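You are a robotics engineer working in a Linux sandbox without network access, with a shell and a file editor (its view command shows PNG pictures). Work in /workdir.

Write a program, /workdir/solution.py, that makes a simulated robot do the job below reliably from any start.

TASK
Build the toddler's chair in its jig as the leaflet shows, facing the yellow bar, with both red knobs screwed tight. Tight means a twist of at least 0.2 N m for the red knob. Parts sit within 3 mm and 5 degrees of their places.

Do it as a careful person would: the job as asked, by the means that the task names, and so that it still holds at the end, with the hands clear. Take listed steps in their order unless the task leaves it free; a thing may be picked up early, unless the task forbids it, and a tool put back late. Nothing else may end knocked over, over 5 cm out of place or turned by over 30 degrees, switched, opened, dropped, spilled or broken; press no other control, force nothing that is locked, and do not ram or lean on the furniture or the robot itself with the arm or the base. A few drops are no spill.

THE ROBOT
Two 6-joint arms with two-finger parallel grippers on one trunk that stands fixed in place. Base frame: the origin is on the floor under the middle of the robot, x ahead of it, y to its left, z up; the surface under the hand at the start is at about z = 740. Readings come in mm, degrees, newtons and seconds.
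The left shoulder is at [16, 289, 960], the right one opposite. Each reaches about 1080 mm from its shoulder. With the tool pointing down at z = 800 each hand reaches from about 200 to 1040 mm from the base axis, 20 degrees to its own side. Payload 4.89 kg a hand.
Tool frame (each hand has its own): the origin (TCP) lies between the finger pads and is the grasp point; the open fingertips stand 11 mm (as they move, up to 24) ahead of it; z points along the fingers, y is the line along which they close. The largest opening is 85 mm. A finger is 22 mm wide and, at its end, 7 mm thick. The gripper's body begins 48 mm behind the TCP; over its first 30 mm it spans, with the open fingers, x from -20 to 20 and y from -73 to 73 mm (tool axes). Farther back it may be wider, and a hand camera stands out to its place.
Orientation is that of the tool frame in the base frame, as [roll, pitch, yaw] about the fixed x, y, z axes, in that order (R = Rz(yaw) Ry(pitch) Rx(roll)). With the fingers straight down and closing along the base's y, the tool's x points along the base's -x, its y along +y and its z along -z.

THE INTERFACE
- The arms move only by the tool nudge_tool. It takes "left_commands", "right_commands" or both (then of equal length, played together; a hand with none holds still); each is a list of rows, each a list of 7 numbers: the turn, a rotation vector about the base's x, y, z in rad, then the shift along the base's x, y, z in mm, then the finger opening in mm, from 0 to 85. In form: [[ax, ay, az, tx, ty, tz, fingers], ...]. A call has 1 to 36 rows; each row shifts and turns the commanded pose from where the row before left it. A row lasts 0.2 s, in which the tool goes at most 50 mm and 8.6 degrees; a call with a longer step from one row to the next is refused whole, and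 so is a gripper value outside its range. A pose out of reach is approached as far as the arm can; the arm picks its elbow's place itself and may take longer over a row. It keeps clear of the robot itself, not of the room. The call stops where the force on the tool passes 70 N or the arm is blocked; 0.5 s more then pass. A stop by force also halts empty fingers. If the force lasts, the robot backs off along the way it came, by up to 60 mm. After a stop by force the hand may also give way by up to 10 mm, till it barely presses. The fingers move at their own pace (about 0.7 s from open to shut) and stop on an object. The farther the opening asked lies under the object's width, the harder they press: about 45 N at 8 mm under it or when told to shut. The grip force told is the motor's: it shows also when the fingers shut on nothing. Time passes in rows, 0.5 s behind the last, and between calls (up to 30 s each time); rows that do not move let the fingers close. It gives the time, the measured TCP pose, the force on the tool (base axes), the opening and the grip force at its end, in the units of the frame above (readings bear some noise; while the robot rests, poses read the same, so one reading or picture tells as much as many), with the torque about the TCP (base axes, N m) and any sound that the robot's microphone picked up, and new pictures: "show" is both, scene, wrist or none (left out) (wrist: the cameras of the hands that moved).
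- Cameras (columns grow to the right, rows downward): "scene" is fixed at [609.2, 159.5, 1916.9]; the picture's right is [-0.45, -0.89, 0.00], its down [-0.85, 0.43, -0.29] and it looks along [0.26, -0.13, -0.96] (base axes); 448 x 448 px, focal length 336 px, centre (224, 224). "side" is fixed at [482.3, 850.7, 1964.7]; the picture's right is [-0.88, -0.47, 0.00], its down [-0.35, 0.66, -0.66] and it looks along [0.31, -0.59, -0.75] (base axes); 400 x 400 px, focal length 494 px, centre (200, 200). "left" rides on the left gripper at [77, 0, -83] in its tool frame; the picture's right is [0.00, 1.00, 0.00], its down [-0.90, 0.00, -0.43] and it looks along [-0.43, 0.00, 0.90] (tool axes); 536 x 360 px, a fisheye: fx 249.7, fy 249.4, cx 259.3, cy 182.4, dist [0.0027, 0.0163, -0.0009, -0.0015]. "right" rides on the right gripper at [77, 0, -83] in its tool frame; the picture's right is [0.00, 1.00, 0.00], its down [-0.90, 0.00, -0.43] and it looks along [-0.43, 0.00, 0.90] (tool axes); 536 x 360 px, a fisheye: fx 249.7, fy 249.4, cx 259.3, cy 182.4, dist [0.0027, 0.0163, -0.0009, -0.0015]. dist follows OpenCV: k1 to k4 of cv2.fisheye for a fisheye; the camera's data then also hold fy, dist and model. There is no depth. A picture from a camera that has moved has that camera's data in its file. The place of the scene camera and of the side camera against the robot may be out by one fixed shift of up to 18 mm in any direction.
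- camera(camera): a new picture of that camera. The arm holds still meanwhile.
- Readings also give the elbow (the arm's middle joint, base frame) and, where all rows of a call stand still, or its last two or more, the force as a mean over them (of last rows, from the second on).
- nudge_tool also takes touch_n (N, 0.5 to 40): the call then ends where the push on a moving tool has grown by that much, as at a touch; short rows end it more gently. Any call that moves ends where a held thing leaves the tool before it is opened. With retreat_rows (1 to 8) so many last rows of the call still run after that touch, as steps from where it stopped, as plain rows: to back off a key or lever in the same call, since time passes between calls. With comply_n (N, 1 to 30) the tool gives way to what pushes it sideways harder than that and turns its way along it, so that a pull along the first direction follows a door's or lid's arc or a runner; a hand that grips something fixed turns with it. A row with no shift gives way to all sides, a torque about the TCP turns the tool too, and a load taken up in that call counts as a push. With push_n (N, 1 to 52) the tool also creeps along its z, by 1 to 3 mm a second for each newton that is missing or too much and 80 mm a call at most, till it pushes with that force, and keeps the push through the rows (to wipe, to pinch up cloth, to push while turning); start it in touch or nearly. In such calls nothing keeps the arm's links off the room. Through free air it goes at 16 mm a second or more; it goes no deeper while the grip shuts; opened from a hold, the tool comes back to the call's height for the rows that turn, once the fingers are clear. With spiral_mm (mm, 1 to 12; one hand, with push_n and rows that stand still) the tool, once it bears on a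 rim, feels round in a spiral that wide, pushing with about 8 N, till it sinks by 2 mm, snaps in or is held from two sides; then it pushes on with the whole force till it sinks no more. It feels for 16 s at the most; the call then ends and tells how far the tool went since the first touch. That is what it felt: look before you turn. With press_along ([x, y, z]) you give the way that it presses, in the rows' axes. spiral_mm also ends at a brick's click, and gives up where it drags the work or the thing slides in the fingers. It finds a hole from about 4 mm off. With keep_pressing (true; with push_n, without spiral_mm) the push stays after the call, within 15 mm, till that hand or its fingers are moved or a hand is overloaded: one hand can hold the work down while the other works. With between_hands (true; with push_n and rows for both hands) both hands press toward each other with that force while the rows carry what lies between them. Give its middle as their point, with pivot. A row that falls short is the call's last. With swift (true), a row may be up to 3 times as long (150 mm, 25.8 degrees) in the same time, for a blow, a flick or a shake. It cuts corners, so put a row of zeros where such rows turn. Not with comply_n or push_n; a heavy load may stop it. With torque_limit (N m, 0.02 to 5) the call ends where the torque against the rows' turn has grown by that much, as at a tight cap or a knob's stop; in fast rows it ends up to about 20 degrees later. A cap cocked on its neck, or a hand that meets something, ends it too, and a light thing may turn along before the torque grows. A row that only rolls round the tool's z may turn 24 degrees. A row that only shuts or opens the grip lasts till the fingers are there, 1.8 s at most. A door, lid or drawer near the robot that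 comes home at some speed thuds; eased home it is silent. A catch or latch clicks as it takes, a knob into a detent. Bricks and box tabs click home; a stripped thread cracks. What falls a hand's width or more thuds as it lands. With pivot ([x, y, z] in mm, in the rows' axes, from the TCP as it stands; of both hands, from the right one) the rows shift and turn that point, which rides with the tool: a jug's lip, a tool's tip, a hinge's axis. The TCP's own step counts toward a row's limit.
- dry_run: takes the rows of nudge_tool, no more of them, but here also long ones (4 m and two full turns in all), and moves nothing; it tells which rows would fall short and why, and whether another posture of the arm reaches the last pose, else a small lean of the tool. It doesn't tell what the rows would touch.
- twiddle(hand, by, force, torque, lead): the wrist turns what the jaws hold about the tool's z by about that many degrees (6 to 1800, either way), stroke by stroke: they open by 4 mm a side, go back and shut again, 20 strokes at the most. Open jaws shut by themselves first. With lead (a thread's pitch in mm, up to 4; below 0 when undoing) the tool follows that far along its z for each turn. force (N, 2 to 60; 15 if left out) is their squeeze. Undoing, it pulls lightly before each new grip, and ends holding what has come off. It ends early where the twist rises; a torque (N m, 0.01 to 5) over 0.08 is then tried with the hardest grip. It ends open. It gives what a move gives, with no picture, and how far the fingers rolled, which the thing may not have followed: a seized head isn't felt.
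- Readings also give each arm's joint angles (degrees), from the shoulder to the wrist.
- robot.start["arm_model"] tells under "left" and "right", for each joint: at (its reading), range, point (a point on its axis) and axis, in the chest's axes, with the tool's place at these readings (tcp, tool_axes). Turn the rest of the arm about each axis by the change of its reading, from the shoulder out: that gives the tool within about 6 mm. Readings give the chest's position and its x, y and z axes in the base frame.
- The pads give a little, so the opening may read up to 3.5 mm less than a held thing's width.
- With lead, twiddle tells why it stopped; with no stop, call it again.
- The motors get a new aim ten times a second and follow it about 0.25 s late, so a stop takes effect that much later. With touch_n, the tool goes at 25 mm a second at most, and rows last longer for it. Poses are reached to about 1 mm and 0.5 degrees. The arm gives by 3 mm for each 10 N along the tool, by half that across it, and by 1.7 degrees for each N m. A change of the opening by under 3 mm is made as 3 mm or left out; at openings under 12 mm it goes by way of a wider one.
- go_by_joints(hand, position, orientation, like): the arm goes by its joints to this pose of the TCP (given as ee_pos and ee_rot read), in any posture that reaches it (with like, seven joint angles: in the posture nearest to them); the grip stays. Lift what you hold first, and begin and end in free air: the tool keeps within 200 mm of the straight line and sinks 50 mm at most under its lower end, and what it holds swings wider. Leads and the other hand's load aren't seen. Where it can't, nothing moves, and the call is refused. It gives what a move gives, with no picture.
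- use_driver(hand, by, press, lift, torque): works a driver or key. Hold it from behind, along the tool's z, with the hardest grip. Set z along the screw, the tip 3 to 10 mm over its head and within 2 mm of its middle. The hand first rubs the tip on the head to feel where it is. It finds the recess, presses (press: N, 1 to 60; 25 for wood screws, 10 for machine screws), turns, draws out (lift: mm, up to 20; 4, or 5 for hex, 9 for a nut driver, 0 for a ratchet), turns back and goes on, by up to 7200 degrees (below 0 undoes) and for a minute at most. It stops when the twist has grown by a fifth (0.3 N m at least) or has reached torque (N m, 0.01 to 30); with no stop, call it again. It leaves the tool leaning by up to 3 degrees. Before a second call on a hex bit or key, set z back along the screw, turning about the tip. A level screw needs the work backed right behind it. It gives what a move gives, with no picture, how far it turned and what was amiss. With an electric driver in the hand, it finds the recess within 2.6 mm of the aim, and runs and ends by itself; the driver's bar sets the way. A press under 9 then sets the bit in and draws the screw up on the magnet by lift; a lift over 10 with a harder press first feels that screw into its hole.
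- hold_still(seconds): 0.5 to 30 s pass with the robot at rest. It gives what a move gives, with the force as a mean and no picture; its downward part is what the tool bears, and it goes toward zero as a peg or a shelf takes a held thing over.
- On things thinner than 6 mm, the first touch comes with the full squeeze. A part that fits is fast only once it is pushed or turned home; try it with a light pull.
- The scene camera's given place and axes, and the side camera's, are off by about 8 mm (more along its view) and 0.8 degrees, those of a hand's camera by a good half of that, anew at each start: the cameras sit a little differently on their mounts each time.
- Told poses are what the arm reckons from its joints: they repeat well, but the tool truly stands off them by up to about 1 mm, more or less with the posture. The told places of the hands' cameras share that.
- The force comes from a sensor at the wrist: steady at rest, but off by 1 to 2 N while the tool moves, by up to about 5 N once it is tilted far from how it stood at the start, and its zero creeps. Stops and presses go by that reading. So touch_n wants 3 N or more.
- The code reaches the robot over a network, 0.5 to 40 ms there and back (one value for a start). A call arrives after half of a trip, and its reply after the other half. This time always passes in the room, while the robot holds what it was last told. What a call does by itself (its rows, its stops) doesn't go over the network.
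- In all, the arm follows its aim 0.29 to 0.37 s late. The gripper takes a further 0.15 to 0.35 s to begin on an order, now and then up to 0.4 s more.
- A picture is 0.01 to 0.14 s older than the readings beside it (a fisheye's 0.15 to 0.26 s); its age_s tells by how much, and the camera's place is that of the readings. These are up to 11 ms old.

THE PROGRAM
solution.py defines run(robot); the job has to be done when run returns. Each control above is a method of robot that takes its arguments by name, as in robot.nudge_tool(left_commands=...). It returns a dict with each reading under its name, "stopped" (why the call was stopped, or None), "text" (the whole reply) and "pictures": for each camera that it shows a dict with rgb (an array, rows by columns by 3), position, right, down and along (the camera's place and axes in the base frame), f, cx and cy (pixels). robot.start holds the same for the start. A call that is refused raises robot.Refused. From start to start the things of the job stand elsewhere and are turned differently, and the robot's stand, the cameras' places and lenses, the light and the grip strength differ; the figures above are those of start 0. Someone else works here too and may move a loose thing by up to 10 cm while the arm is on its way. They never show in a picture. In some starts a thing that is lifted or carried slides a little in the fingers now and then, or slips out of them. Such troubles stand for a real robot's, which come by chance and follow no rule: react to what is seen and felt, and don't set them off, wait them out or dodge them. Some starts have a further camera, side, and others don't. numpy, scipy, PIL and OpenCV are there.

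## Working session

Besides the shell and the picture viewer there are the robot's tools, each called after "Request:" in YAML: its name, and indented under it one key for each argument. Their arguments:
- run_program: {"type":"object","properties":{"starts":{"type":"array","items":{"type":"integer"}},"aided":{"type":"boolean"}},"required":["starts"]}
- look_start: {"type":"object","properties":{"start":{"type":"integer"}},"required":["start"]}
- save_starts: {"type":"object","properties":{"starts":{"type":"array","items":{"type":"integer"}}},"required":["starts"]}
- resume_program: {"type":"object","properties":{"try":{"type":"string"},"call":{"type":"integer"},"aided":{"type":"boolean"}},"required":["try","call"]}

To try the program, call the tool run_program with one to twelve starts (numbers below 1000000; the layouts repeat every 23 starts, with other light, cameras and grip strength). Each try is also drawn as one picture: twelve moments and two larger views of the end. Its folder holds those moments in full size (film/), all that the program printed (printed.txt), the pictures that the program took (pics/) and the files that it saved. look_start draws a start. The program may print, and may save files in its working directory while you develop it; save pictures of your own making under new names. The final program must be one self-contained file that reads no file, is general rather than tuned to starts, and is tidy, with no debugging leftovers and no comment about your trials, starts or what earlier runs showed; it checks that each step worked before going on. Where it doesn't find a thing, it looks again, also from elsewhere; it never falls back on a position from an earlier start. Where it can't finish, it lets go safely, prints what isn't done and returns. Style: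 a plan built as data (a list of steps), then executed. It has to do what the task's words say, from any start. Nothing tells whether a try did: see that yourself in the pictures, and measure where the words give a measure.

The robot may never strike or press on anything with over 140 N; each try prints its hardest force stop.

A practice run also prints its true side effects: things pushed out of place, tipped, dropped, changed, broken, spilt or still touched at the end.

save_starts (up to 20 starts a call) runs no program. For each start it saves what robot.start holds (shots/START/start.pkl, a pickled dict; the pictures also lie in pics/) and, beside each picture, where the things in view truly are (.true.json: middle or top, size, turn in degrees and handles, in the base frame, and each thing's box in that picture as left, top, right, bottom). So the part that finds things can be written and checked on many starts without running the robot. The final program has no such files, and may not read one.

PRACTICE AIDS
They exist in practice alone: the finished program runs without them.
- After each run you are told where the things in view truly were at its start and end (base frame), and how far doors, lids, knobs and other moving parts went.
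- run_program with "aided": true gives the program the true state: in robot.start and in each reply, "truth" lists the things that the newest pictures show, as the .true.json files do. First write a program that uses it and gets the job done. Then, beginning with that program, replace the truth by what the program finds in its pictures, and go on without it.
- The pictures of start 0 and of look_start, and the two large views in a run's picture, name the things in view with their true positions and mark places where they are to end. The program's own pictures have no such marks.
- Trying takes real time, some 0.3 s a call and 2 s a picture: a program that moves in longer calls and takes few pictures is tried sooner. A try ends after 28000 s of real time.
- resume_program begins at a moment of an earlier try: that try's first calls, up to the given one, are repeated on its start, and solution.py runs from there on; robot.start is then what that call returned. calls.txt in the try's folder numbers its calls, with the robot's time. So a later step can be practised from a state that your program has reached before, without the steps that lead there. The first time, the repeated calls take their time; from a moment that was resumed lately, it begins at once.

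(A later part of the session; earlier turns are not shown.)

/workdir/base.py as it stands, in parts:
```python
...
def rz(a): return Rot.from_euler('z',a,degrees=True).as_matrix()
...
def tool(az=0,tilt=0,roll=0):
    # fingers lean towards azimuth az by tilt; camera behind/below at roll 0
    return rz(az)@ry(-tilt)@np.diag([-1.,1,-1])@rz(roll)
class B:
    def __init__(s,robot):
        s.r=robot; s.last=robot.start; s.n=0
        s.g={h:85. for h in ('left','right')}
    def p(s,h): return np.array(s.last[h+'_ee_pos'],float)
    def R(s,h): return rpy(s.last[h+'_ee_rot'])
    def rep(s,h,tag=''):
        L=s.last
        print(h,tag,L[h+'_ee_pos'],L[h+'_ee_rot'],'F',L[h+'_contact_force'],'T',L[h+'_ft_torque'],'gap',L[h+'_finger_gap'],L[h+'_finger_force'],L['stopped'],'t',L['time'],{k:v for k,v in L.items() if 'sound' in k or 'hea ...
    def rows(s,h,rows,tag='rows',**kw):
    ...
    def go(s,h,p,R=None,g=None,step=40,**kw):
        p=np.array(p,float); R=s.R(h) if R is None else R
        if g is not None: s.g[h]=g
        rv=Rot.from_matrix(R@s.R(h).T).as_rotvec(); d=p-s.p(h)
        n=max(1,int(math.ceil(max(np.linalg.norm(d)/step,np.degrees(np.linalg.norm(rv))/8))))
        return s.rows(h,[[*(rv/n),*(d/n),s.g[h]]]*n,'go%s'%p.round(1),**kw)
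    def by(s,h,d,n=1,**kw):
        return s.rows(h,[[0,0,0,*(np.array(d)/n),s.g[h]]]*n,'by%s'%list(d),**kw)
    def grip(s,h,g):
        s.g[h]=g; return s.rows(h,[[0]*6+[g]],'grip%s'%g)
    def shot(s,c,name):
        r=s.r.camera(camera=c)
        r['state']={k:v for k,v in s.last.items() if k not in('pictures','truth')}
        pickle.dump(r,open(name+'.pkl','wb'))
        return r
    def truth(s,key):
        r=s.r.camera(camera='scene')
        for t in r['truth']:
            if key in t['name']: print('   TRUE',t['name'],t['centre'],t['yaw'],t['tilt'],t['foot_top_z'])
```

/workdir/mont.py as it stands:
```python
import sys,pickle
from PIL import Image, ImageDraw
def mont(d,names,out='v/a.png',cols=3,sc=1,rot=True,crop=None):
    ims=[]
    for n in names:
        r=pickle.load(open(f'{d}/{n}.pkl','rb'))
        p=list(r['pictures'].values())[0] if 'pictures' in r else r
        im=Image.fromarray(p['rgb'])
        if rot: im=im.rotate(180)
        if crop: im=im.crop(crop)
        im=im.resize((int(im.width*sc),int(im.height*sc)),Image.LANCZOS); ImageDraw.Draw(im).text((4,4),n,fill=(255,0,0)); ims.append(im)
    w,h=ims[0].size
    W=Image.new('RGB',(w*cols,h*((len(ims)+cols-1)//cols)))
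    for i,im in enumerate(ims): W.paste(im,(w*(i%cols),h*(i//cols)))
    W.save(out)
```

View /workdir/v/a.png

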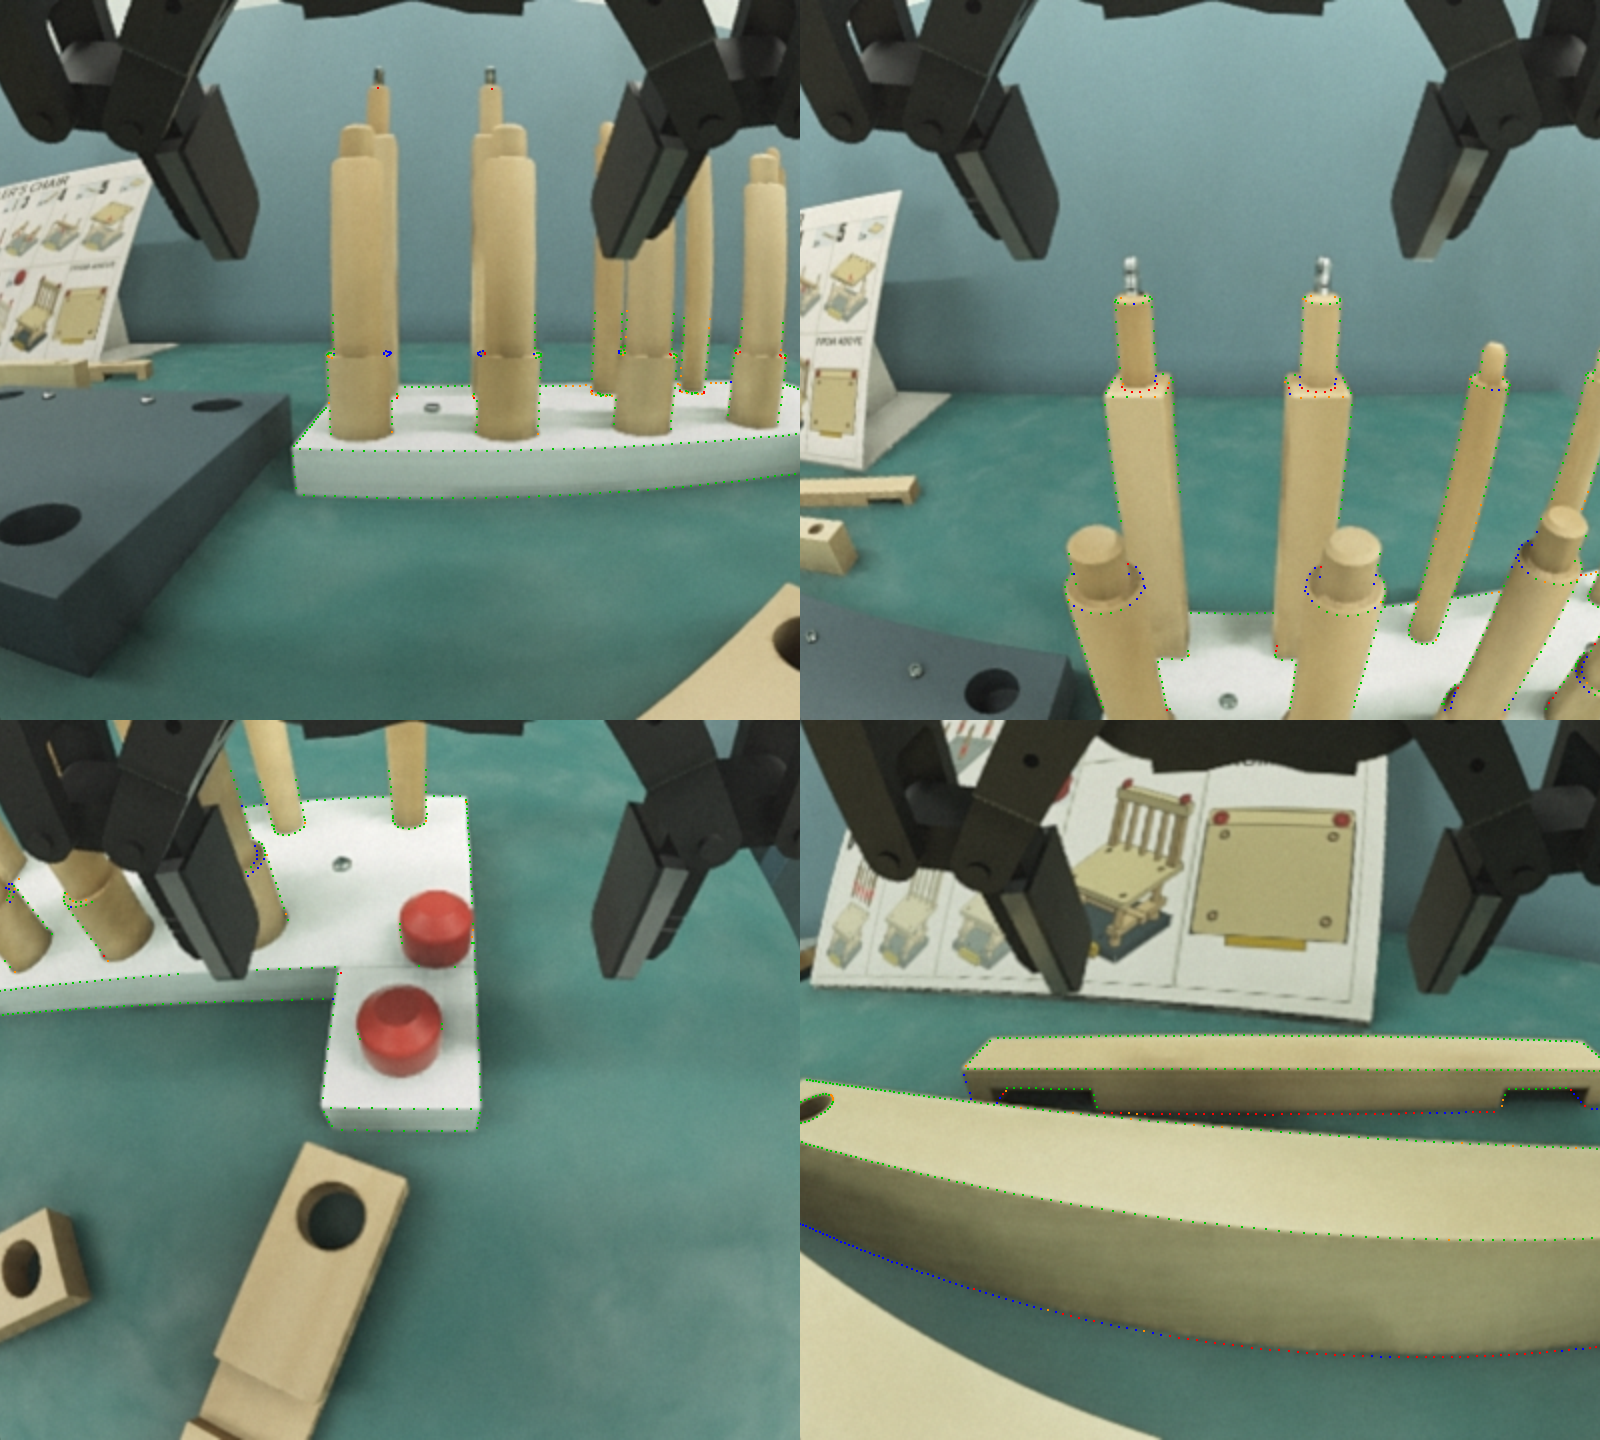

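```bash
cd /workdir; cat base.py > solution.py; cat >> solution.py <<'E'
def run(robot):
    b=B(robot); h='right'
    # settle test
    b.go(h,[700,-300,1050],tool(0,20))
    for i in range(3): b.by(h,[0,0,0])
    for i in range(3): b.by(h,[0.5,0,0])
    for i in range(2): b.by(h,[0,0,-2])
    b.go('left',[600,450,1050],tool(0,0))
    for k,(y,t,off) in enumerate([(-168,(870,85),0),(-234,(870,-85),1.5),(-300,(730,85),0),(-366,(730,-85),2.5)]):
        R=tool(0,30); R2=tool(25,30)
        b.go(h,[820,y,930],R,45); 
        b.go(h,[844,y,866],R,45,step=15); b.shot(h,'a%d'%k)
        b.grip(h,10)
        b.by(h,[0,0,8],4); b.by(h,[0,0,160],6); b.shot(h,'b%d'%k)
        b.go(h,[t[0],t[1],1034],R2)
        b.go(h,[t[0]+off,t[1],891],R2,step=25); b.shot(h,'c%d'%k)
        b.by(h,[0,0,-15],5,touch_n=15)
        b.by(h,[0,0,-20],8,touch_n=15)
        b.by(h,[0,0,0],3)
        b.by(h,[0,0,-4],4,touch_n=25)
        b.by(h,[0,0,0],3)
        if k==0:
            b.by(h,[0,0,6],3,touch_n=10); b.by(h,[0,0,6],3,touch_n=10);  b.by(h,[0,0,-15],5,touch_n=15)
        b.grip(h,45)
        b.by(h,[-20,-10,70],4); b.shot(h,'d%d'%k)
        b.go(h,[800,-50,1000],R)
    b.truth('leg')
E
```

```text
(no output)
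```

Request:
run_program:
  starts: [0]
  aided: true

```text
start 0: the program ran to its end; ended at 116 s after 90 calls; force stops 0; side effects: none; picture: runs/007_start0/film.png
truly, at the start (base frame, mm): turned chair leg middle [844.0, -168.0, 823.0], turned -90.0 degrees; turned chair leg middle [844.0, -234.0, 823.0], turned -90.0 degrees; turned chair leg middle [844.0, -300.0, 823.0], turned -90.0 degrees; turned chair leg middle [844.0, -366.0, 823.0], turned -90.0 degrees; bored side stretcher middle [659.0, -227.0, 748.0], turned -60.0 degrees; bored side stretcher middle [662.0, -388.0, 748.0], turned -20.0 degrees; notched cross stretcher middle [1027.0, 189.0, 748.0], turned -75.0 degrees; bored chair seat middle [790.0, 290.0, 770.0], turned -90.0 degrees; square back post middle [916.0, -168.0, 852.0], turned -90.0 degrees; square back post middle [916.0, -234.0, 852.0], turned -90.0 degrees; round back spindle middle [916.0, -305.0, 837.0], turned -90.0 degrees; round back spindle middle [916.0, -367.0, 837.0], turned -90.0 degrees; round back spindle middle [916.0, -429.0, 837.0], turned -90.0 degrees; thick top rail middle [944.0, 200.0, 757.0], turned -83.0 degrees; red knob middle [828.0, -443.0, 774.0], turned -89.0 degrees; red knob middle [784.0, -432.0, 774.0], turned -90.0 degrees
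truly, at the end (base frame, mm): turned chair leg middle [870.0, 85.0, 821.0], turned -65.0 degrees; turned chair leg middle [870.0, -85.0, 821.0], turned -65.0 degrees; turned chair leg middle [730.0, 85.0, 821.0], turned -65.0 degrees; turned chair leg middle [730.0, -85.0, 821.0], turned -64.0 degrees; bored side stretcher middle [659.0, -227.0, 748.0], turned -60.0 degrees; bored side stretcher middle [662.0, -388.0, 748.0], turned -20.0 degrees; notched cross stretcher middle [1027.0, 189.0, 748.0], turned -75.0 degrees; bored chair seat middle [790.0, 290.0, 770.0], turned -90.0 degrees; square back post middle [916.0, -168.0, 852.0], turned -90.0 degrees; square back post middle [916.0, -234.0, 852.0], turned -90.0 degrees; round back spindle middle [916.0, -305.0, 837.0], turned -90.0 degrees; round back spindle middle [916.0, -367.0, 837.0], turned -90.0 degrees; round back spindle middle [916.0, -429.0, 837.0], turned -90.0 degrees; thick top rail middle [944.0, 200.0, 757.0], turned -83.0 degrees; red knob middle [828.0, -443.0, 774.0], turned -89.0 degrees; red knob middle [784.0, -432.0, 774.0], turned -90.0 degrees
t 90.4 {}
right go[ 820. -366.  930.] [819.4, -365.6, 929.7] [179.6, 30.0, 179.8] F [-0.7, -0.8, 0.3] T [0.11, -0.05, 0.04] gap 45.2 0.1 None t 92.8 {}
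right go[ 844. -366.  866.] [844.1, -366.0, 866.3] [-180.0, 30.3, 179.9] F [-1.2, -1.2, 0.6] T [0.16, -0.12, 0.08] gap 45.2 0.1 None t 94.5 {}
right grip10 [844.1, -366.0, 866.2] [-179.6, 30.1, -179.9] F [-0.5, -0.7, 1.1] T [0.15, -0.02, 0.06] gap 22.0 44.7 None t 96.0 {}
right by[0, 0, 8] [844.0, -365.9, 874.8] [-179.5, 30.1, -179.8] F [-1.0, 0.0, -0.1] T [0.03, -0.11, -0.01] gap 22.0 44.0 None t 97.4 {}
right by[0, 0, 160] [844.3, -366.0, 1034.9] [-179.5, 30.1, -179.8] F [-0.7, -0.9, -0.5] T [0.14, -0.1, 0.05] gap 22.0 44.8 None t 99.2 {}
right go[ 730.  -85. 1034.] [729.4, -84.7, 1034.0] [179.6, 29.9, -155.3] F [-0.5, 0.3, -0.4] T [0.0, -0.08, -0.04] gap 22.0 44.8 None t 101.7 {}
right go[732.5 -85.  891. ] [732.6, -85.0, 890.8] [180.0, 30.1, -155.1] F [-0.4, 0.0, 0.1] T [0.0, -0.02, -0.01] gap 22.0 44.7 None t 103.5 {}
right by[0, 0, -15] [732.4, -84.6, 876.4] [179.7, 29.8, -155.2] F [-2.5, 0.8, 0.9] T [0.09, 0.2, 0.0] gap 22.0 44.7 None t 105.2 {}
right by[0, 0, -20] [732.5, -84.5, 864.4] [179.8, 30.1, -155.2] F [-1.2, 0.7, 1.1] T [0.1, -0.01, -0.02] gap 22.0 44.1 stopped in row 8 (right hand): the force on the tool changed by as much as was asked; the commanded pose now lies on the row's line, as far along as the tool got t 107.8 {}
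right by[0, 0, 0] [732.4, -84.5, 864.4] [179.9, 30.1, -155.2] F [-1.1, 0.4, 0.8] T [0.05, -0.11, -0.02] gap 22.0 44.3 None t 109.0 {}
right by[0, 0, -4] [732.4, -84.5, 864.3] [179.9, 30.2, -155.2] F [-1.9, -0.1, 7.7] T [0.02, 0.03, -0.02] gap 22.0 44.5 None t 110.4 {}
right by[0, 0, 0] [732.4, -84.5, 864.3] [179.9, 30.2, -155.2] F [-1.8, 0.0, 8.1] T [0.05, 0.05, -0.02] gap 22.0 44.8 None t 111.7 {}
right grip45 [732.4, -84.3, 864.4] [179.9, 30.2, -155.1] F [-0.5, 0.1, 0.4] T [0.0, -0.04, -0.01] gap 45.2 0.1 None t 113.5 {}
right by[-20, -10, 70] [712.2, -95.6, 930.1] [179.9, 30.2, -155.1] F [-0.5, 0.3, -0.2] T [0.0, -0.08, -0.05] gap 45.2 0.0 None t 115.0 {}
right go[ 800.  -50. 1000.] [800.4, -49.4, 1000.0] [-179.6, 29.9, -179.7] F [-0.6, -0.7, 0.4] T [0.1, -0.07, 0.04] gap 45.2 0.1 None t 116.5 {}
   TRUE turned chair leg [870.0, 85.0, 821.0] -65.0 0 [746.0, 896.0]
   TRUE turned chair leg [870.0, -85.0, 821.0] -65.0 0 [746.0, 896.0]
   TRUE turned chair leg [730.0, 85.0, 821.0] -65.0 0 [746.0, 896.0]
   TRUE turned chair leg [730.0, -85.0, 821.0] -64.0 0 [746.0, 896.0]
```

```bash
cd /workdir; cut -c1-190 runs/007_start0/printed.txt | head -62
```

```text
right go[ 700. -300. 1050.] [700.1, -299.8, 1049.8] [-179.9, 19.7, 179.8] F [-0.6, -0.5, 0.1] T [0.06, -0.1, 0.02] gap 85.2 0.1 None t 1.9 {}
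right by[0, 0, 0] [699.9, -299.8, 1050.2] [-180.0, 19.9, 179.8] F [-0.7, -0.3, 0.1] T [0.04, -0.1, 0.0] gap 85.2 0.1 None t 2.7 {}
right by[0, 0, 0] [699.9, -299.8, 1050.1] [-180.0, 19.9, 179.8] F [-0.7, -1.0, 0.1] T [0.14, -0.09, 0.04] gap 85.2 0.1 None t 3.6 {}
right by[0, 0, 0] [699.9, -299.8, 1050.1] [-180.0, 19.9, 179.8] F [-0.7, -0.5, 0.1] T [0.08, -0.09, 0.01] gap 85.2 0.1 None t 4.4 {}
right by[0.5, 0, 0] [699.9, -299.8, 1050.1] [-180.0, 19.9, 179.8] F [-0.7, -0.7, 0.3] T [0.1, -0.08, 0.02] gap 85.2 0.1 None t 5.2 {}
right by[0.5, 0, 0] [700.7, -300.3, 1050.1] [179.9, 19.8, 179.8] F [-1.2, -0.3, -0.2] T [0.05, -0.18, 0.0] gap 85.2 0.0 None t 6.1 {}
right by[0.5, 0, 0] [700.7, -300.3, 1050.1] [-180.0, 19.9, 179.8] F [-0.6, -0.7, 0.2] T [0.1, -0.08, 0.03] gap 85.2 0.0 None t 6.9 {}
right by[0, 0, -2] [701.1, -299.5, 1048.1] [-180.0, 19.9, 179.8] F [-0.9, -0.6, 0.7] T [0.09, -0.1, 0.03] gap 85.2 0.1 None t 7.8 {}
right by[0, 0, -2] [700.8, -300.2, 1046.4] [179.9, 19.9, 179.8] F [-0.6, -0.4, 0.6] T [0.06, -0.05, 0.02] gap 85.2 0.0 None t 8.6 {}
left go[ 600.  450. 1050.] [599.9, 450.4, 1049.8] [-179.9, 0.1, -179.9] F [-0.6, -0.1, -0.1] T [0.02, -0.11, 0.0] gap 85.2 0.2 None t 11.2 {}
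right go[ 820. -168.  930.] [819.5, -168.5, 929.2] [-179.9, 30.0, -179.7] F [-1.0, -0.7, 0.6] T [0.1, -0.09, 0.04] gap 45.2 0.0 None t 13.2 {}
right go[ 844. -168.  866.] [844.6, -168.2, 866.4] [-179.9, 30.0, -179.8] F [-0.3, -0.7, 0.5] T [0.1, 0.0, 0.05] gap 45.2 0.0 None t 14.8 {}
right grip10 [844.5, -168.2, 866.4] [-179.9, 30.0, 179.7] F [-1.0, -0.3, 0.9] T [0.05, -0.04, 0.02] gap 22.0 44.1 None t 16.3 {}
right by[0, 0, 8] [845.0, -168.1, 874.9] [-179.9, 30.0, 179.7] F [-0.6, -0.7, 0.1] T [0.1, -0.04, 0.04] gap 22.0 43.9 None t 17.7 {}
right by[0, 0, 160] [844.3, -168.3, 1035.0] [-179.9, 29.9, 179.7] F [-0.9, -0.5, -0.3] T [0.08, -0.1, 0.01] gap 22.0 44.1 None t 19.6 {}
right go[ 870.   85. 1034.] [870.0, 85.5, 1034.0] [179.7, 30.1, -154.7] F [-0.3, -0.9, -0.1] T [0.09, -0.03, 0.04] gap 22.0 44.3 None t 21.8 {}
right go[870.  85. 891.] [870.1, 84.5, 891.5] [179.8, 30.0, -155.3] F [-0.6, -0.1, 0.8] T [-0.01, 0.01, -0.01] gap 22.0 44.2 None t 23.6 {}
right by[0, 0, -15] [870.4, 84.3, 876.8] [179.8, 30.0, -155.3] F [-0.5, 0.1, -0.2] T [-0.01, -0.05, -0.02] gap 22.0 43.8 None t 25.3 {}
right by[0, 0, -20] [870.7, 84.9, 864.4] [179.9, 30.3, -155.2] F [-1.5, -0.2, 12.7] T [-0.13, 0.01, -0.03] gap 22.0 43.8 None t 27.5 {}
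right by[0, 0, 0] [870.8, 84.9, 864.4] [179.9, 30.3, -155.2] F [-1.3, -0.1, 12.9] T [-0.09, 0.02, -0.01] gap 22.0 44.0 None t 28.8 {}
right by[0, 0, -4] [871.0, 85.0, 864.3] [179.9, 30.5, -155.2] F [-1.5, 0.1, 18.7] T [-0.09, 0.07, -0.02] gap 22.0 44.2 None t 30.2 {}
right by[0, 0, 0] [871.1, 85.0, 864.3] [179.9, 30.6, -155.2] F [-1.5, -0.5, 18.2] T [-0.09, -0.07, -0.01] gap 22.0 43.8 None t 31.4 {}
right by[0, 0, 6] [871.1, 85.1, 864.4] [-179.9, 30.5, -155.2] F [0.3, -0.1, 9.9] T [-0.08, -0.2, -0.02] gap 21.6 43.2 None t 32.7 {}
right by[0, 0, 6] [871.2, 84.4, 864.5] [179.8, 30.3, -155.3] F [0.7, 0.9, 0.8] T [0.08, -0.26, -0.03] gap 21.6 43.0 None t 33.9 {}
right by[0, 0, -15] [870.8, 84.9, 864.4] [-179.9, 30.4, -155.2] F [-0.3, 0.0, 2.4] T [-0.01, -0.05, -0.01] gap 21.6 43.9 stopped in row 5 (right hand): the force on the tool changed by as mu
right grip45 [870.6, 84.9, 863.9] [180.0, 30.4, -155.2] F [-0.9, 0.0, 0.6] T [0.01, -0.08, -0.03] gap 45.2 0.1 None t 37.0 {}
right by[-20, -10, 70] [850.3, 74.8, 934.0] [-180.0, 29.9, -155.2] F [-0.4, 0.1, 0.7] T [-0.02, -0.01, -0.04] gap 45.2 0.0 None t 38.4 {}
right go[ 800.  -50. 1000.] [800.2, -49.9, 1000.0] [-180.0, 30.4, -179.9] F [-0.5, -0.1, 0.6] T [0.04, -0.01, 0.0] gap 45.2 0.0 None t 40.1 {}
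right go[ 820. -234.  930.] [820.2, -234.4, 930.2] [179.8, 29.9, 180.0] F [-0.5, -0.6, 0.7] T [0.08, -0.01, 0.04] gap 45.2 0.1 None t 41.7 {}
right go[ 844. -234.  866.] [844.3, -233.5, 866.2] [179.9, 29.8, 180.0] F [-0.9, -0.5, 0.8] T [0.08, -0.06, 0.04] gap 45.2 0.0 None t 43.4 {}
right grip10 [844.3, -233.8, 865.9] [179.9, 29.8, 180.0] F [-0.8, -0.6, 0.8] T [0.09, -0.07, 0.04] gap 22.0 44.8 None t 44.8 {}
right by[0, 0, 8] [844.4, -234.0, 873.9] [179.9, 29.8, 180.0] F [-0.7, -0.7, -0.4] T [0.1, -0.08, 0.04] gap 22.0 44.7 None t 46.3 {}
right by[0, 0, 160] [843.9, -233.8, 1033.4] [179.9, 29.8, 180.0] F [-1.1, -0.7, -0.6] T [0.1, -0.16, 0.03] gap 22.0 45.2 None t 48.1 {}
right go[ 870.  -85. 1034.] [870.2, -84.1, 1034.5] [-179.8, 30.0, -155.4] F [-0.4, 0.3, 0.1] T [-0.03, -0.04, -0.04] gap 22.0 44.9 None t 49.6 {}
right go[871.5 -85.  891. ] [871.1, -86.0, 890.8] [-179.9, 30.1, -154.9] F [-0.5, -0.1, -0.1] T [0.01, -0.05, -0.01] gap 22.0 44.9 None t 51.4 {}
right by[0, 0, -15] [870.8, -85.4, 876.5] [179.7, 30.0, -155.1] F [-1.6, 1.6, 0.5] T [0.16, 0.06, -0.02] gap 22.0 44.4 None t 53.1 {}
right by[0, 0, -20] [870.9, -85.4, 863.6] [179.9, 30.2, -155.1] F [-3.1, 1.3, 13.4] T [0.11, 0.13, -0.02] gap 22.0 45.1 None t 55.4 {}
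right by[0, 0, 0] [870.9, -85.4, 863.6] [179.9, 30.3, -155.1] F [-3.2, 1.0, 14.0] T [0.12, 0.17, 0.0] gap 22.0 44.6 None t 56.6 {}
right by[0, 0, -4] [871.0, -85.2, 863.6] [179.9, 30.4, -155.0] F [-3.3, 1.3, 18.7] T [0.09, 0.21, -0.02] gap 22.0 44.7 None t 58.0 {}
right by[0, 0, 0] [871.0, -85.2, 863.6] [179.9, 30.5, -155.0] F [-2.9, 1.0, 18.7] T [0.16, 0.23, 0.02] gap 22.0 44.7 None t 59.3 {}
right grip45 [870.9, -85.4, 863.7] [179.8, 30.5, -155.1] F [-0.6, 0.1, 0.4] T [-0.01, -0.05, -0.01] gap 45.2 0.0 None t 61.6 {}
right by[-20, -10, 70] [850.8, -96.0, 921.8] [-179.8, 30.1, -154.9] F [-0.3, 0.0, -0.1] T [0.02, -0.04, -0.02] gap 45.2 0.0 None t 63.0 {}
right go[ 800.  -50. 1000.] [800.1, -49.6, 1000.5] [-179.9, 30.1, -179.9] F [-0.3, -0.6, 0.1] T [0.11, -0.04, 0.04] gap 45.2 0.1 None t 64.5 {}
right go[ 820. -300.  930.] [819.9, -300.9, 929.8] [179.7, 29.7, -179.9] F [-1.0, -0.6, 0.1] T [0.09, -0.1, 0.03] gap 45.2 0.0 None t 66.5 {}
right go[ 844. -300.  866.] [843.8, -299.9, 865.8] [-179.9, 30.1, -179.8] F [-1.0, -0.5, 0.6] T [0.09, -0.07, 0.04] gap 45.2 0.1 None t 68.2 {}
right grip10 [843.7, -299.9, 865.8] [-179.9, 30.1, 179.7] F [-1.2, -0.7, 0.7] T [0.1, -0.12, 0.05] gap 22.0 44.4 None t 69.7 {}
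right by[0, 0, 8] [843.6, -299.7, 873.2] [-179.9, 30.0, 179.7] F [-0.9, -0.5, -0.6] T [0.1, -0.12, 0.02] gap 22.0 44.7 None t 71.1 {}
right by[0, 0, 160] [843.9, -300.1, 1033.6] [-179.9, 30.0, 179.7] F [-0.7, -0.9, 0.0] T [0.14, -0.06, 0.04] gap 22.0 45.1 None t 72.9 {}
right go[ 730.   85. 1034.] [729.7, 85.6, 1033.6] [179.9, 30.4, -154.9] F [-0.7, -0.1, -0.4] T [0.02, -0.1, -0.02] gap 22.0 44.5 None t 76.0 {}
right go[730.  85. 891.] [729.4, 85.1, 891.5] [-179.8, 30.0, -154.8] F [-0.9, 0.0, 0.1] T [0.0, -0.08, -0.02] gap 22.0 44.8 None t 77.8 {}
right by[0, 0, -15] [730.1, 85.2, 875.9] [-179.8, 29.9, -154.8] F [-0.6, 0.0, 0.2] T [0.01, -0.04, -0.01] gap 22.0 44.7 None t 79.5 {}
right by[0, 0, -20] [730.1, 85.0, 863.8] [-179.8, 30.3, -154.8] F [-1.2, -0.6, 14.2] T [-0.08, -0.04, -0.03] gap 22.0 45.2 None t 81.7 {}
right by[0, 0, 0] [730.2, 85.1, 863.8] [-179.8, 30.4, -154.8] F [-1.4, -0.5, 14.2] T [0.01, -0.03, -0.01] gap 22.0 44.4 None t 83.0 {}
right by[0, 0, -4] [730.0, 85.1, 863.7] [-179.8, 30.7, -154.8] F [-0.9, -0.3, 20.3] T [-0.06, -0.05, -0.04] gap 22.0 45.2 None t 84.4 {}
right by[0, 0, 0] [729.9, 85.2, 863.7] [-179.8, 30.7, -154.8] F [-1.0, -0.6, 20.1] T [-0.01, -0.07, -0.02] gap 22.0 45.0 None t 85.6 {}
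right grip45 [729.7, 85.3, 863.1] [-179.8, 30.7, -154.8] F [-0.7, -0.2, 0.7] T [0.03, -0.06, 0.0] gap 45.2 0.0 None t 87.3 {}
right by[-20, -10, 70] [709.1, 74.5, 922.0] [-179.9, 30.0, -154.8] F [-0.5, 0.5, 0.1] T [-0.03, -0.07, -0.06] gap 45.2 0.1 None t 88.7 {}
right go[ 800.  -50. 1000.] [800.7, -50.3, 1000.0] [-179.9, 29.6, -180.0] F [-1.0, -1.0, 0.1] T [0.13, -0.11, 0.05] gap 45.2 0.1 None t 90.4 {}
right go[ 820. -366.  930.] [819.4, -365.6, 929.7] [179.6, 30.0, 179.8] F [-0.7, -0.8, 0.3] T [0.11, -0.05, 0.04] gap 45.2 0.1 None t 92.8 {}
right go[ 844. -366.  866.] [844.1, -366.0, 866.3] [-180.0, 30.3, 179.9] F [-1.2, -1.2, 0.6] T [0.16, -0.12, 0.08] gap 45.2 0.1 None t 94.5 {}
right grip10 [844.1, -366.0, 866.2] [-179.6, 30.1, -179.9] F [-0.5, -0.7, 1.1] T [0.15, -0.02, 0.06] gap 22.0 44.7 None t 96.0 {}
right by[0, 0, 8] [844.0, -365.9, 874.8] [-179.5, 30.1, -179.8] F [-1.0, 0.0, -0.1] T [0.03, -0.11, -0.01] gap 22.0 44.0 None t 97.4 {}
```

```bash
cd /workdir; python3 - <<'E'
s=open('base.py').read()
s=s.replace("class B:","LOG=open('log.txt','w')\ndef say(*a): LOG.write(' '.join(str(x) for x in a)+'\\n'); LOG.flush()\nclass B:")
s=s.replace("print(h,tag,L[h+'_ee_pos'],L[h+'_ee_rot'],'F',L[h+'_contact_force'],'T',L[h+'_ft_torque'],'gap',L[h+'_finger_gap'],L[h+'_finger_force'],L['stopped'],'t',L['time'],{k:v for k,v in L.items() if 'sound' in k or 'hear' in k})",
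"say(h[0],tag,L[h+'_ee_pos'],L[h+'_ee_rot'],'F',L[h+'_contact_force'],'T',L[h+'_ft_torque'],'g',L[h+'_finger_gap'],L[h+'_finger_force'],(L['stopped'] or '')[:70],{k:v for k,v in L.items() if not k.startswith(('left','right','chest','t','pic','stop'))} or '')")
s=s.replace("print('   TRUE'","say('   TRUE'")
s=s.replace("s.g={h:85. for h in ('left','right')}","s.g={h:min(85.,robot.start.get(h+'_finger_gap',85)) for h in ('left','right')}")
open('base.py','w').write(s)
E
tail -3 runs/007_start0/calls.txt
cat base.py > solution.py; cat >> solution.py <<'E'
def run(robot):
    b=B(robot); h='right'
    for k,(c,yaw,ty,off) in enumerate([((659,-227),-60,-85,0),((662,-388),-20,85,1.5)]):
        R=tool(yaw,0); d=rz(yaw)@[24,0,0]
        b.go(h,[660,c[1],1000],R,56)
        b.go(h,[c[0]+d[0],c[1]+d[1],800],R); b.shot(h,'a%d'%k)
        b.go(h,[c[0]+d[0],c[1]+d[1],764],R,step=10)
        b.grip(h,20)
        b.by(h,[0,0,180],8); b.shot(h,'b%d'%k)
        b.go(h,[720,ty,940],tool(0,0)) 
        if k==1:
            b.go(h,[770,ty,930],tool(0,0))
        b.go(h,[824+off,ty,926],tool(0,0),step=25); b.shot(h,'c%d'%k)
        if k==1 and abs(b.p(h)[0]-824)>4: break
        b.by(h,[0,0,-15],5,touch_n=12)
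        b.by(h,[0,0,-15],5,touch_n=12); b.shot(h,'d%d'%k)
        b.by(h,[0,0,-40],10,touch_n=12)
        b.by(h,[0,0,-40],10,touch_n=12)
        b.by(h,[0,0,0],3)
        b.grip(h,50)
        b.by(h,[0,0,120],6); b.shot(h,'e%d'%k)
        b.truth('side')
E
```

```text
88 115.0 s camera
89 116.5 s nudge_tool
90 116.5 s camera
```

Request:
resume_program:
  try: "007_start0"
  call: 89
  aided: true

```text
start 0: the program ran to its end; ended at 159 s after 31 calls; force stops 0; side effects: chair side2 is still touched; picture: runs/008_start0/film.png
truly, at the start (base frame, mm): turned chair leg middle [844.0, -168.0, 823.0], turned -90.0 degrees; turned chair leg middle [844.0, -234.0, 823.0], turned -90.0 degrees; turned chair leg middle [844.0, -300.0, 823.0], turned -90.0 degrees; turned chair leg middle [844.0, -366.0, 823.0], turned -90.0 degrees; bored side stretcher middle [659.0, -227.0, 748.0], turned -60.0 degrees; bored side stretcher middle [662.0, -388.0, 748.0], turned -20.0 degrees; notched cross stretcher middle [1027.0, 189.0, 748.0], turned -75.0 degrees; bored chair seat middle [790.0, 290.0, 770.0], turned -90.0 degrees; square back post middle [916.0, -168.0, 852.0], turned -90.0 degrees; square back post middle [916.0, -234.0, 852.0], turned -90.0 degrees; round back spindle middle [916.0, -305.0, 837.0], turned -90.0 degrees; round back spindle middle [916.0, -367.0, 837.0], turned -90.0 degrees; round back spindle middle [916.0, -429.0, 837.0], turned -90.0 degrees; thick top rail middle [944.0, 200.0, 757.0], turned -83.0 degrees; red knob middle [828.0, -443.0, 774.0], turned -89.0 degrees; red knob middle [784.0, -432.0, 774.0], turned -90.0 degrees
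truly, at the end (base frame, mm): turned chair leg middle [870.0, 85.0, 821.0], turned -65.0 degrees; turned chair leg middle [870.0, -85.0, 821.0], turned -65.0 degrees; turned chair leg middle [730.0, 85.0, 821.0], turned -65.0 degrees; turned chair leg middle [730.0, -85.0, 821.0], turned -65.0 degrees; bored side stretcher middle [800.0, -85.0, 804.0], turned 0.0 degrees; bored side stretcher middle [782.0, 85.0, 911.0], turned 0.0 degrees; notched cross stretcher middle [1027.0, 189.0, 748.0], turned -75.0 degrees; bored chair seat middle [790.0, 290.0, 770.0], turned -90.0 degrees; square back post middle [916.0, -168.0, 852.0], turned -90.0 degrees; square back post middle [916.0, -234.0, 852.0], turned -90.0 degrees; round back spindle middle [916.0, -305.0, 837.0], turned -90.0 degrees; round back spindle middle [916.0, -367.0, 837.0], turned -90.0 degrees; round back spindle middle [916.0, -429.0, 837.0], turned -90.0 degrees; thick top rail middle [944.0, 200.0, 757.0], turned -83.0 degrees; red knob middle [828.0, -443.0, 774.0], turned -89.0 degrees; red knob middle [784.0, -432.0, 774.0], turned -90.0 degrees
```

```bash
cd /workdir; d=$(ls -d runs/* | tail -1); echo $d; cat $d/log.txt; python3 -c "
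from mont import *
mont('$d',['a0','b0','c0','d0','e0','c1'],'v/a.png',3,1)"
```

```text
runs/008_start0
r go[ 660. -227. 1000.] [659.3, -226.4, 999.6] [179.8, 0.1, 120.1] F [0.4, 0.0, -0.2] T [0.02, 0.06, 0.0] g 56.0 0.0  
r go[ 671.  -247.8  800. ] [671.7, -248.9, 799.7] [179.9, 0.0, 120.1] F [0.0, 0.1, 0.1] T [-0.01, 0.0, 0.01] g 56.0 0.1  
r go[ 671.  -247.8  764. ] [671.2, -247.2, 764.5] [-180.0, 0.0, 119.6] F [0.1, -0.1, 0.1] T [0.03, 0.0, 0.0] g 56.0 0.1  
r grip20 [671.2, -247.2, 764.5] [-180.0, 0.0, 119.6] F [-0.1, -0.4, 0.2] T [0.14, 0.06, 0.02] g 36.0 44.9  
r by[0, 0, 180] [670.7, -247.5, 944.5] [-180.0, 0.0, 119.6] F [0.0, 0.4, -1.5] T [-0.08, -0.02, -0.02] g 36.0 44.7  
r go[720. -85. 940.] [720.7, -84.5, 940.1] [-180.0, 0.2, -180.0] F [-0.1, -0.7, -0.5] T [0.1, -0.04, 0.0] g 36.0 44.8  
r go[824. -85. 926.] [823.9, -85.4, 925.4] [-179.8, 0.0, -179.8] F [0.0, -0.3, -0.4] T [0.03, -0.02, 0.0] g 36.0 44.6  
r by[0, 0, -15] [824.0, -85.7, 910.5] [-179.8, 0.0, -179.8] F [-0.2, -0.5, -1.1] T [0.08, -0.04, 0.01] g 36.0 45.1  
r by[0, 0, -15] [823.9, -85.3, 895.5] [-179.8, 0.0, -179.8] F [0.1, 0.2, -0.7] T [-0.02, 0.01, 0.01] g 36.0 44.4  
r by[0, 0, -40] [823.7, -85.3, 855.5] [-179.8, 0.0, -179.8] F [0.0, -0.5, -0.9] T [0.07, 0.0, 0.0] g 36.0 44.4  
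r by[0, 0, -40] [823.6, -84.8, 820.6] [-179.8, -0.1, 180.0] F [-2.3, -0.4, 7.4] T [0.07, 0.12, -0.08] g 36.0 44.6  
r by[0, 0, 0] [823.6, -84.7, 820.6] [-179.9, -0.1, 180.0] F [-2.7, 0.0, 7.2] T [0.02, 0.05, -0.09] g 36.0 45.4  
r grip50 [823.4, -84.7, 820.7] [-179.8, 0.0, -179.9] F [0.0, -0.4, -0.2] T [0.07, -0.02, 0.0] g 50.4 0.0  
r by[0, 0, 120] [824.5, -85.3, 935.3] [-179.8, 0.0, -179.9] F [0.2, -0.6, -0.1] T [0.08, 0.02, -0.01] g 50.4 0.0  
   TRUE bored side stretcher [800.0, -85.0, 804.0] 0.0 0 [796.0, 812.0]
   TRUE bored side stretcher [662.0, -388.0, 748.0] -20.0 0 [740.0, 756.0]
r go[ 660. -388. 1000.] [658.6, -388.4, 1000.3] [180.0, -0.4, 160.1] F [0.2, -0.4, -0.2] T [0.06, 0.05, 0.0] g 56.4 0.1  
r go[ 684.6 -396.2  800. ] [685.2, -395.7, 800.2] [-179.9, -0.1, 160.1] F [0.0, -0.1, 0.1] T [0.01, -0.01, 0.01] g 56.4 0.0  
r go[ 684.6 -396.2  764. ] [684.6, -396.3, 763.9] [-179.9, -0.1, 160.1] F [0.1, 0.4, -0.3] T [-0.05, 0.01, 0.01] g 56.4 0.1  
r grip20 [684.5, -396.2, 764.1] [-179.9, 0.5, 160.1] F [-0.5, 0.0, 1.6] T [0.0, 0.07, -0.01] g 36.0 45.0  
r by[0, 0, 180] [684.1, -396.4, 943.2] [-179.9, 0.4, 160.1] F [0.0, -0.1, -1.5] T [0.01, -0.02, -0.02] g 36.0 44.7  
r go[720.  85. 940.] [720.3, 85.6, 940.7] [179.7, -0.1, 179.9] F [-0.2, -0.1, -0.8] T [0.01, -0.05, -0.01] g 36.0 44.8  
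r go[770.  85. 930.] [770.1, 84.0, 931.0] [-179.8, -0.2, 179.9] F [-0.2, -0.1, -1.1] T [0.02, -0.03, 0.0] g 36.0 45.4  
r go[825.5  85.  926. ] [807.2, 84.5, 926.7] [179.8, 0.3, 179.9] F [-0.5, 0.6, -0.8] T [-0.08, -0.08, -0.01] g 36.0 44.8  
```

View /workdir/v/a.png

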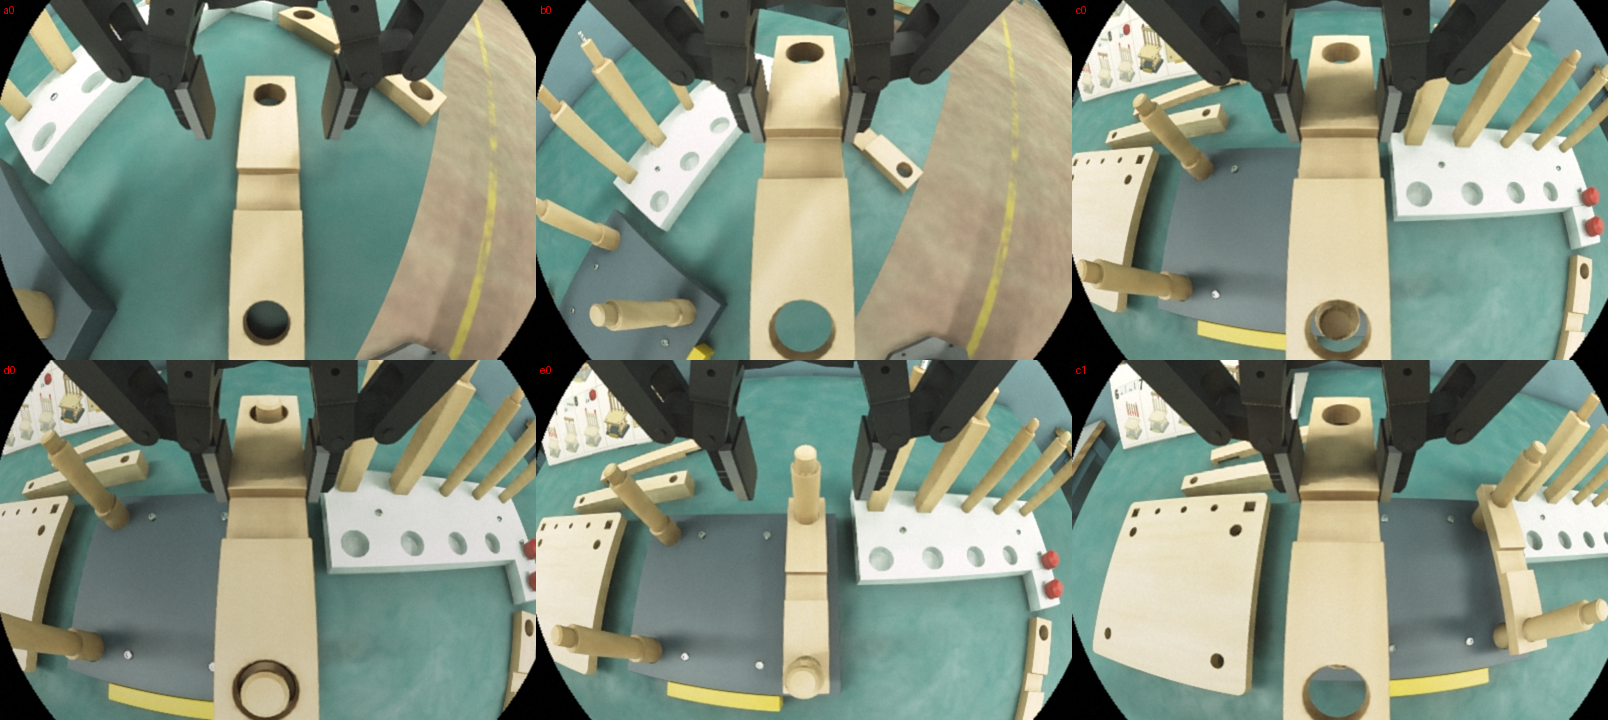

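```bash
cd /workdir; tail -2 runs/008_start0/calls.txt
cat base.py > solution.py; cat >> solution.py <<'E'
def run(robot):
    b=B(robot); h='right'; b.g[h]=20
    b.go(h,[640,0,926],tool(0,0))
    b.go(h,[640,-24,775],tool(-90,0))
    b.by(h,[0,0,-14],5,touch_n=6); b.grip(h,56); b.by(h,[0,0,150],5); b.go(h,[600,-450,1050],tool(0,0))
    h='left'
    b.go(h,[640,-24,950],tool(-90,0),56); b.go(h,[640,-24,800]); b.go(h,[640,-24,764],step=10); b.grip(h,20)
    b.by(h,[0,0,180],8); b.go(h,[700,85,940],tool(0,0)); b.go(h,[825.5,86.5,926],step=25)
    b.by(h,[0,0,-30],10,touch_n=12)
    b.by(h,[0,0,-45],10,touch_n=12)
    b.grip(h,50); b.by(h,[0,0,100],5); b.truth('side')
    # cross
    d=rz(-75)@[-60,0,0]; R=tool(-75,35); p=np.array([1027,189,0])+d
    b.go(h,[850,280,950],tool(-30,35),44)
    b.go(h,p+[0,0,830],R); b.go(h,p+[0,0,766],R,step=12); b.shot(h,'a0'); b.grip(h,10)
    b.by(h,[0,0,60],4); b.shot(h,'a1'); b.go(h,[850,280,900],tool(-90,35)); b.go(h,[635,60,900]); b.go(h,[635,60,775]);b.by(h,[0,0,-14],5,touch_n=6); b.grip(h,44); b.by(h,[0,0,80],4)
    b.go(h,[635,0,830],tool(-90,0)); b.go(h,[635,0,765],step=12); b.grip(h,10); b.by(h,[0,0,180],6); b.shot(h,'a2')
    b.go(h,[801.5,0,940]); b.go(h,[801.5,1,845]); b.shot(h,'a3'); b.by(h,[0,0,-28],10,touch_n=10); b.shot(h,'a4'); b.by(h,[0,0,0],3)
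    b.grip(h,40); b.by(h,[0,0,130],5); b.shot(h,'a5'); b.truth('cross')
    b.go(h,[600,290,1000],tool(0,0))
E
```

```text
119 159.0 s nudge_tool
120 159.0 s camera
```

Request:
resume_program:
  try: "008_start0"
  call: 119
  aided: true

```text
start 0: the program ran to its end; ended at 236 s after 47 calls; force stops 0; side effects: none; picture: runs/009_start0/film.png
truly, at the start (base frame, mm): turned chair leg middle [844.0, -168.0, 823.0], turned -90.0 degrees; turned chair leg middle [844.0, -234.0, 823.0], turned -90.0 degrees; turned chair leg middle [844.0, -300.0, 823.0], turned -90.0 degrees; turned chair leg middle [844.0, -366.0, 823.0], turned -90.0 degrees; bored side stretcher middle [659.0, -227.0, 748.0], turned -60.0 degrees; bored side stretcher middle [662.0, -388.0, 748.0], turned -20.0 degrees; notched cross stretcher middle [1027.0, 189.0, 748.0], turned -75.0 degrees; bored chair seat middle [790.0, 290.0, 770.0], turned -90.0 degrees; square back post middle [916.0, -168.0, 852.0], turned -90.0 degrees; square back post middle [916.0, -234.0, 852.0], turned -90.0 degrees; round back spindle middle [916.0, -305.0, 837.0], turned -90.0 degrees; round back spindle middle [916.0, -367.0, 837.0], turned -90.0 degrees; round back spindle middle [916.0, -429.0, 837.0], turned -90.0 degrees; thick top rail middle [944.0, 200.0, 757.0], turned -83.0 degrees; red knob middle [828.0, -443.0, 774.0], turned -89.0 degrees; red knob middle [784.0, -432.0, 774.0], turned -90.0 degrees
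truly, at the end (base frame, mm): turned chair leg middle [870.0, 85.0, 821.0], turned -62.0 degrees; turned chair leg middle [870.0, -85.0, 821.0], turned -65.0 degrees; turned chair leg middle [730.0, 85.0, 821.0], turned -64.0 degrees; turned chair leg middle [730.0, -85.0, 821.0], turned -65.0 degrees; bored side stretcher middle [800.0, -85.0, 804.0], turned 0.0 degrees; bored side stretcher middle [800.0, 85.0, 804.0], turned 0.0 degrees; notched cross stretcher middle [681.0, 120.0, 769.0], turned 29.0 degrees; bored chair seat middle [790.0, 290.0, 770.0], turned -90.0 degrees; square back post middle [916.0, -168.0, 852.0], turned -90.0 degrees; square back post middle [916.0, -234.0, 852.0], turned -90.0 degrees; round back spindle middle [916.0, -305.0, 837.0], turned -90.0 degrees; round back spindle middle [916.0, -367.0, 837.0], turned -90.0 degrees; round back spindle middle [916.0, -429.0, 837.0], turned -90.0 degrees; thick top rail middle [944.0, 200.0, 757.0], turned -83.0 degrees; red knob middle [828.0, -443.0, 774.0], turned -89.0 degrees; red knob middle [784.0, -432.0, 774.0], turned -90.0 degrees
```

```bash
cd /workdir; d=$(ls -d runs/* | tail -1); echo $d; grep -v "go\[" $d/log.txt | cut -c1-170; tail -1 $d/calls.txt; python3 -c "
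from mont import *
mont('$d',['a0','a1','a2','a3','a4','a5'],'v/a.png',3,1)"
```

```text
runs/009_start0
r by[0, 0, -14] [640.1, -23.9, 764.4] [179.9, 0.3, 90.3] F [-0.2, -0.1, 0.3] T [-0.05, -0.05, 0.02] g 36.0 45.2 stopped in row 5 (right hand): the force on the tool chang
r grip56 [640.1, -24.0, 764.4] [179.9, 0.3, 90.3] F [-0.1, -0.5, -0.2] T [0.08, -0.01, 0.01] g 56.4 0.0  
r by[0, 0, 150] [639.5, -24.3, 913.9] [179.8, 0.3, 90.3] F [-0.2, -0.4, -0.5] T [0.06, -0.03, -0.02] g 56.4 0.0  
l grip20 [639.4, -24.1, 763.1] [180.0, -0.1, 89.8] F [-0.3, -0.2, -0.1] T [0.02, -0.07, 0.01] g 36.0 45.3  
l by[0, 0, 180] [639.0, -23.9, 943.4] [-179.9, 0.0, 89.8] F [-0.5, 0.4, -0.5] T [-0.08, -0.07, 0.01] g 36.0 44.9  
l by[0, 0, -30] [825.5, 87.0, 895.3] [179.7, 0.1, -179.9] F [-0.5, -0.1, -0.5] T [0.0, -0.11, 0.03] g 36.0 45.0  
l by[0, 0, -45] [825.8, 86.7, 850.4] [179.7, 0.1, -179.9] F [-0.6, 0.1, 0.0] T [-0.04, -0.13, 0.03] g 36.0 44.8  
l grip50 [825.8, 86.7, 850.5] [179.7, 0.1, -179.9] F [-0.5, 0.2, 0.3] T [-0.04, -0.09, 0.03] g 50.4 0.0  
l by[0, 0, 100] [825.4, 87.2, 950.6] [179.7, 0.2, -179.9] F [-0.2, 0.1, -0.5] T [-0.01, -0.04, 0.01] g 50.4 0.1  
   TRUE bored side stretcher [800.0, -85.0, 804.0] 0.0 0 [796.0, 812.0]
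   TRUE bored side stretcher [800.0, 85.0, 804.0] 0.0 0 [796.0, 812.0]
l grip10 [1011.9, 247.5, 766.1] [180.0, 35.0, 105.0] F [-0.1, -0.4, 3.1] T [0.07, 0.02, 0.03] g 24.0 44.5  
l by[0, 0, 60] [1011.4, 246.8, 824.6] [180.0, 35.0, 105.0] F [-0.5, 0.6, -0.3] T [-0.04, -0.1, 0.03] g 24.0 44.7  
l by[0, 0, -14] [634.9, 60.4, 766.1] [-179.8, 34.9, 90.1] F [-0.5, 0.0, 2.0] T [0.03, -0.05, 0.01] g 10.4 0.0 stopped in row 5 (left hand): the force on the tool changed 
l grip44 [634.8, 60.4, 766.0] [-179.8, 34.9, 90.1] F [0.1, -0.1, 0.4] T [0.03, -0.04, -0.01] g 44.4 0.0  
l by[0, 0, 80] [635.1, 60.4, 846.1] [-179.9, 34.9, 90.1] F [-0.2, 0.1, -0.1] T [-0.05, -0.08, 0.01] g 44.4 0.0  
l grip10 [635.3, -0.0, 764.9] [179.8, 0.2, 90.0] F [-0.3, -0.3, 0.0] T [0.04, -0.05, 0.01] g 10.4 0.0  
l by[0, 0, 180] [634.6, 0.2, 944.9] [179.8, 0.2, 90.0] F [0.0, 0.3, -0.3] T [-0.05, -0.03, 0.0] g 10.4 0.0  
l by[0, 0, -28] [801.3, 1.4, 816.5] [179.9, 0.2, 90.0] F [0.2, -0.4, 0.1] T [0.07, 0.02, 0.02] g 10.4 0.2  
l by[0, 0, 0] [801.3, 1.3, 816.8] [179.8, 0.2, 90.0] F [-0.1, -0.1, 0.0] T [0.02, -0.02, 0.02] g 10.4 0.1  
l grip40 [801.3, 1.3, 816.7] [179.8, 0.2, 90.0] F [0.2, -0.1, 0.0] T [0.02, 0.02, 0.02] g 40.4 0.1  
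l by[0, 0, 130] [801.4, 1.2, 946.5] [179.8, 0.2, 90.0] F [0.3, 0.2, -0.2] T [-0.04, 0.02, -0.01] g 40.4 0.0  
   TRUE notched cross stretcher [681.0, 120.0, 769.0] 29.0 162 [740.0, 797.0]
166 235.6 s nudge_tool
```

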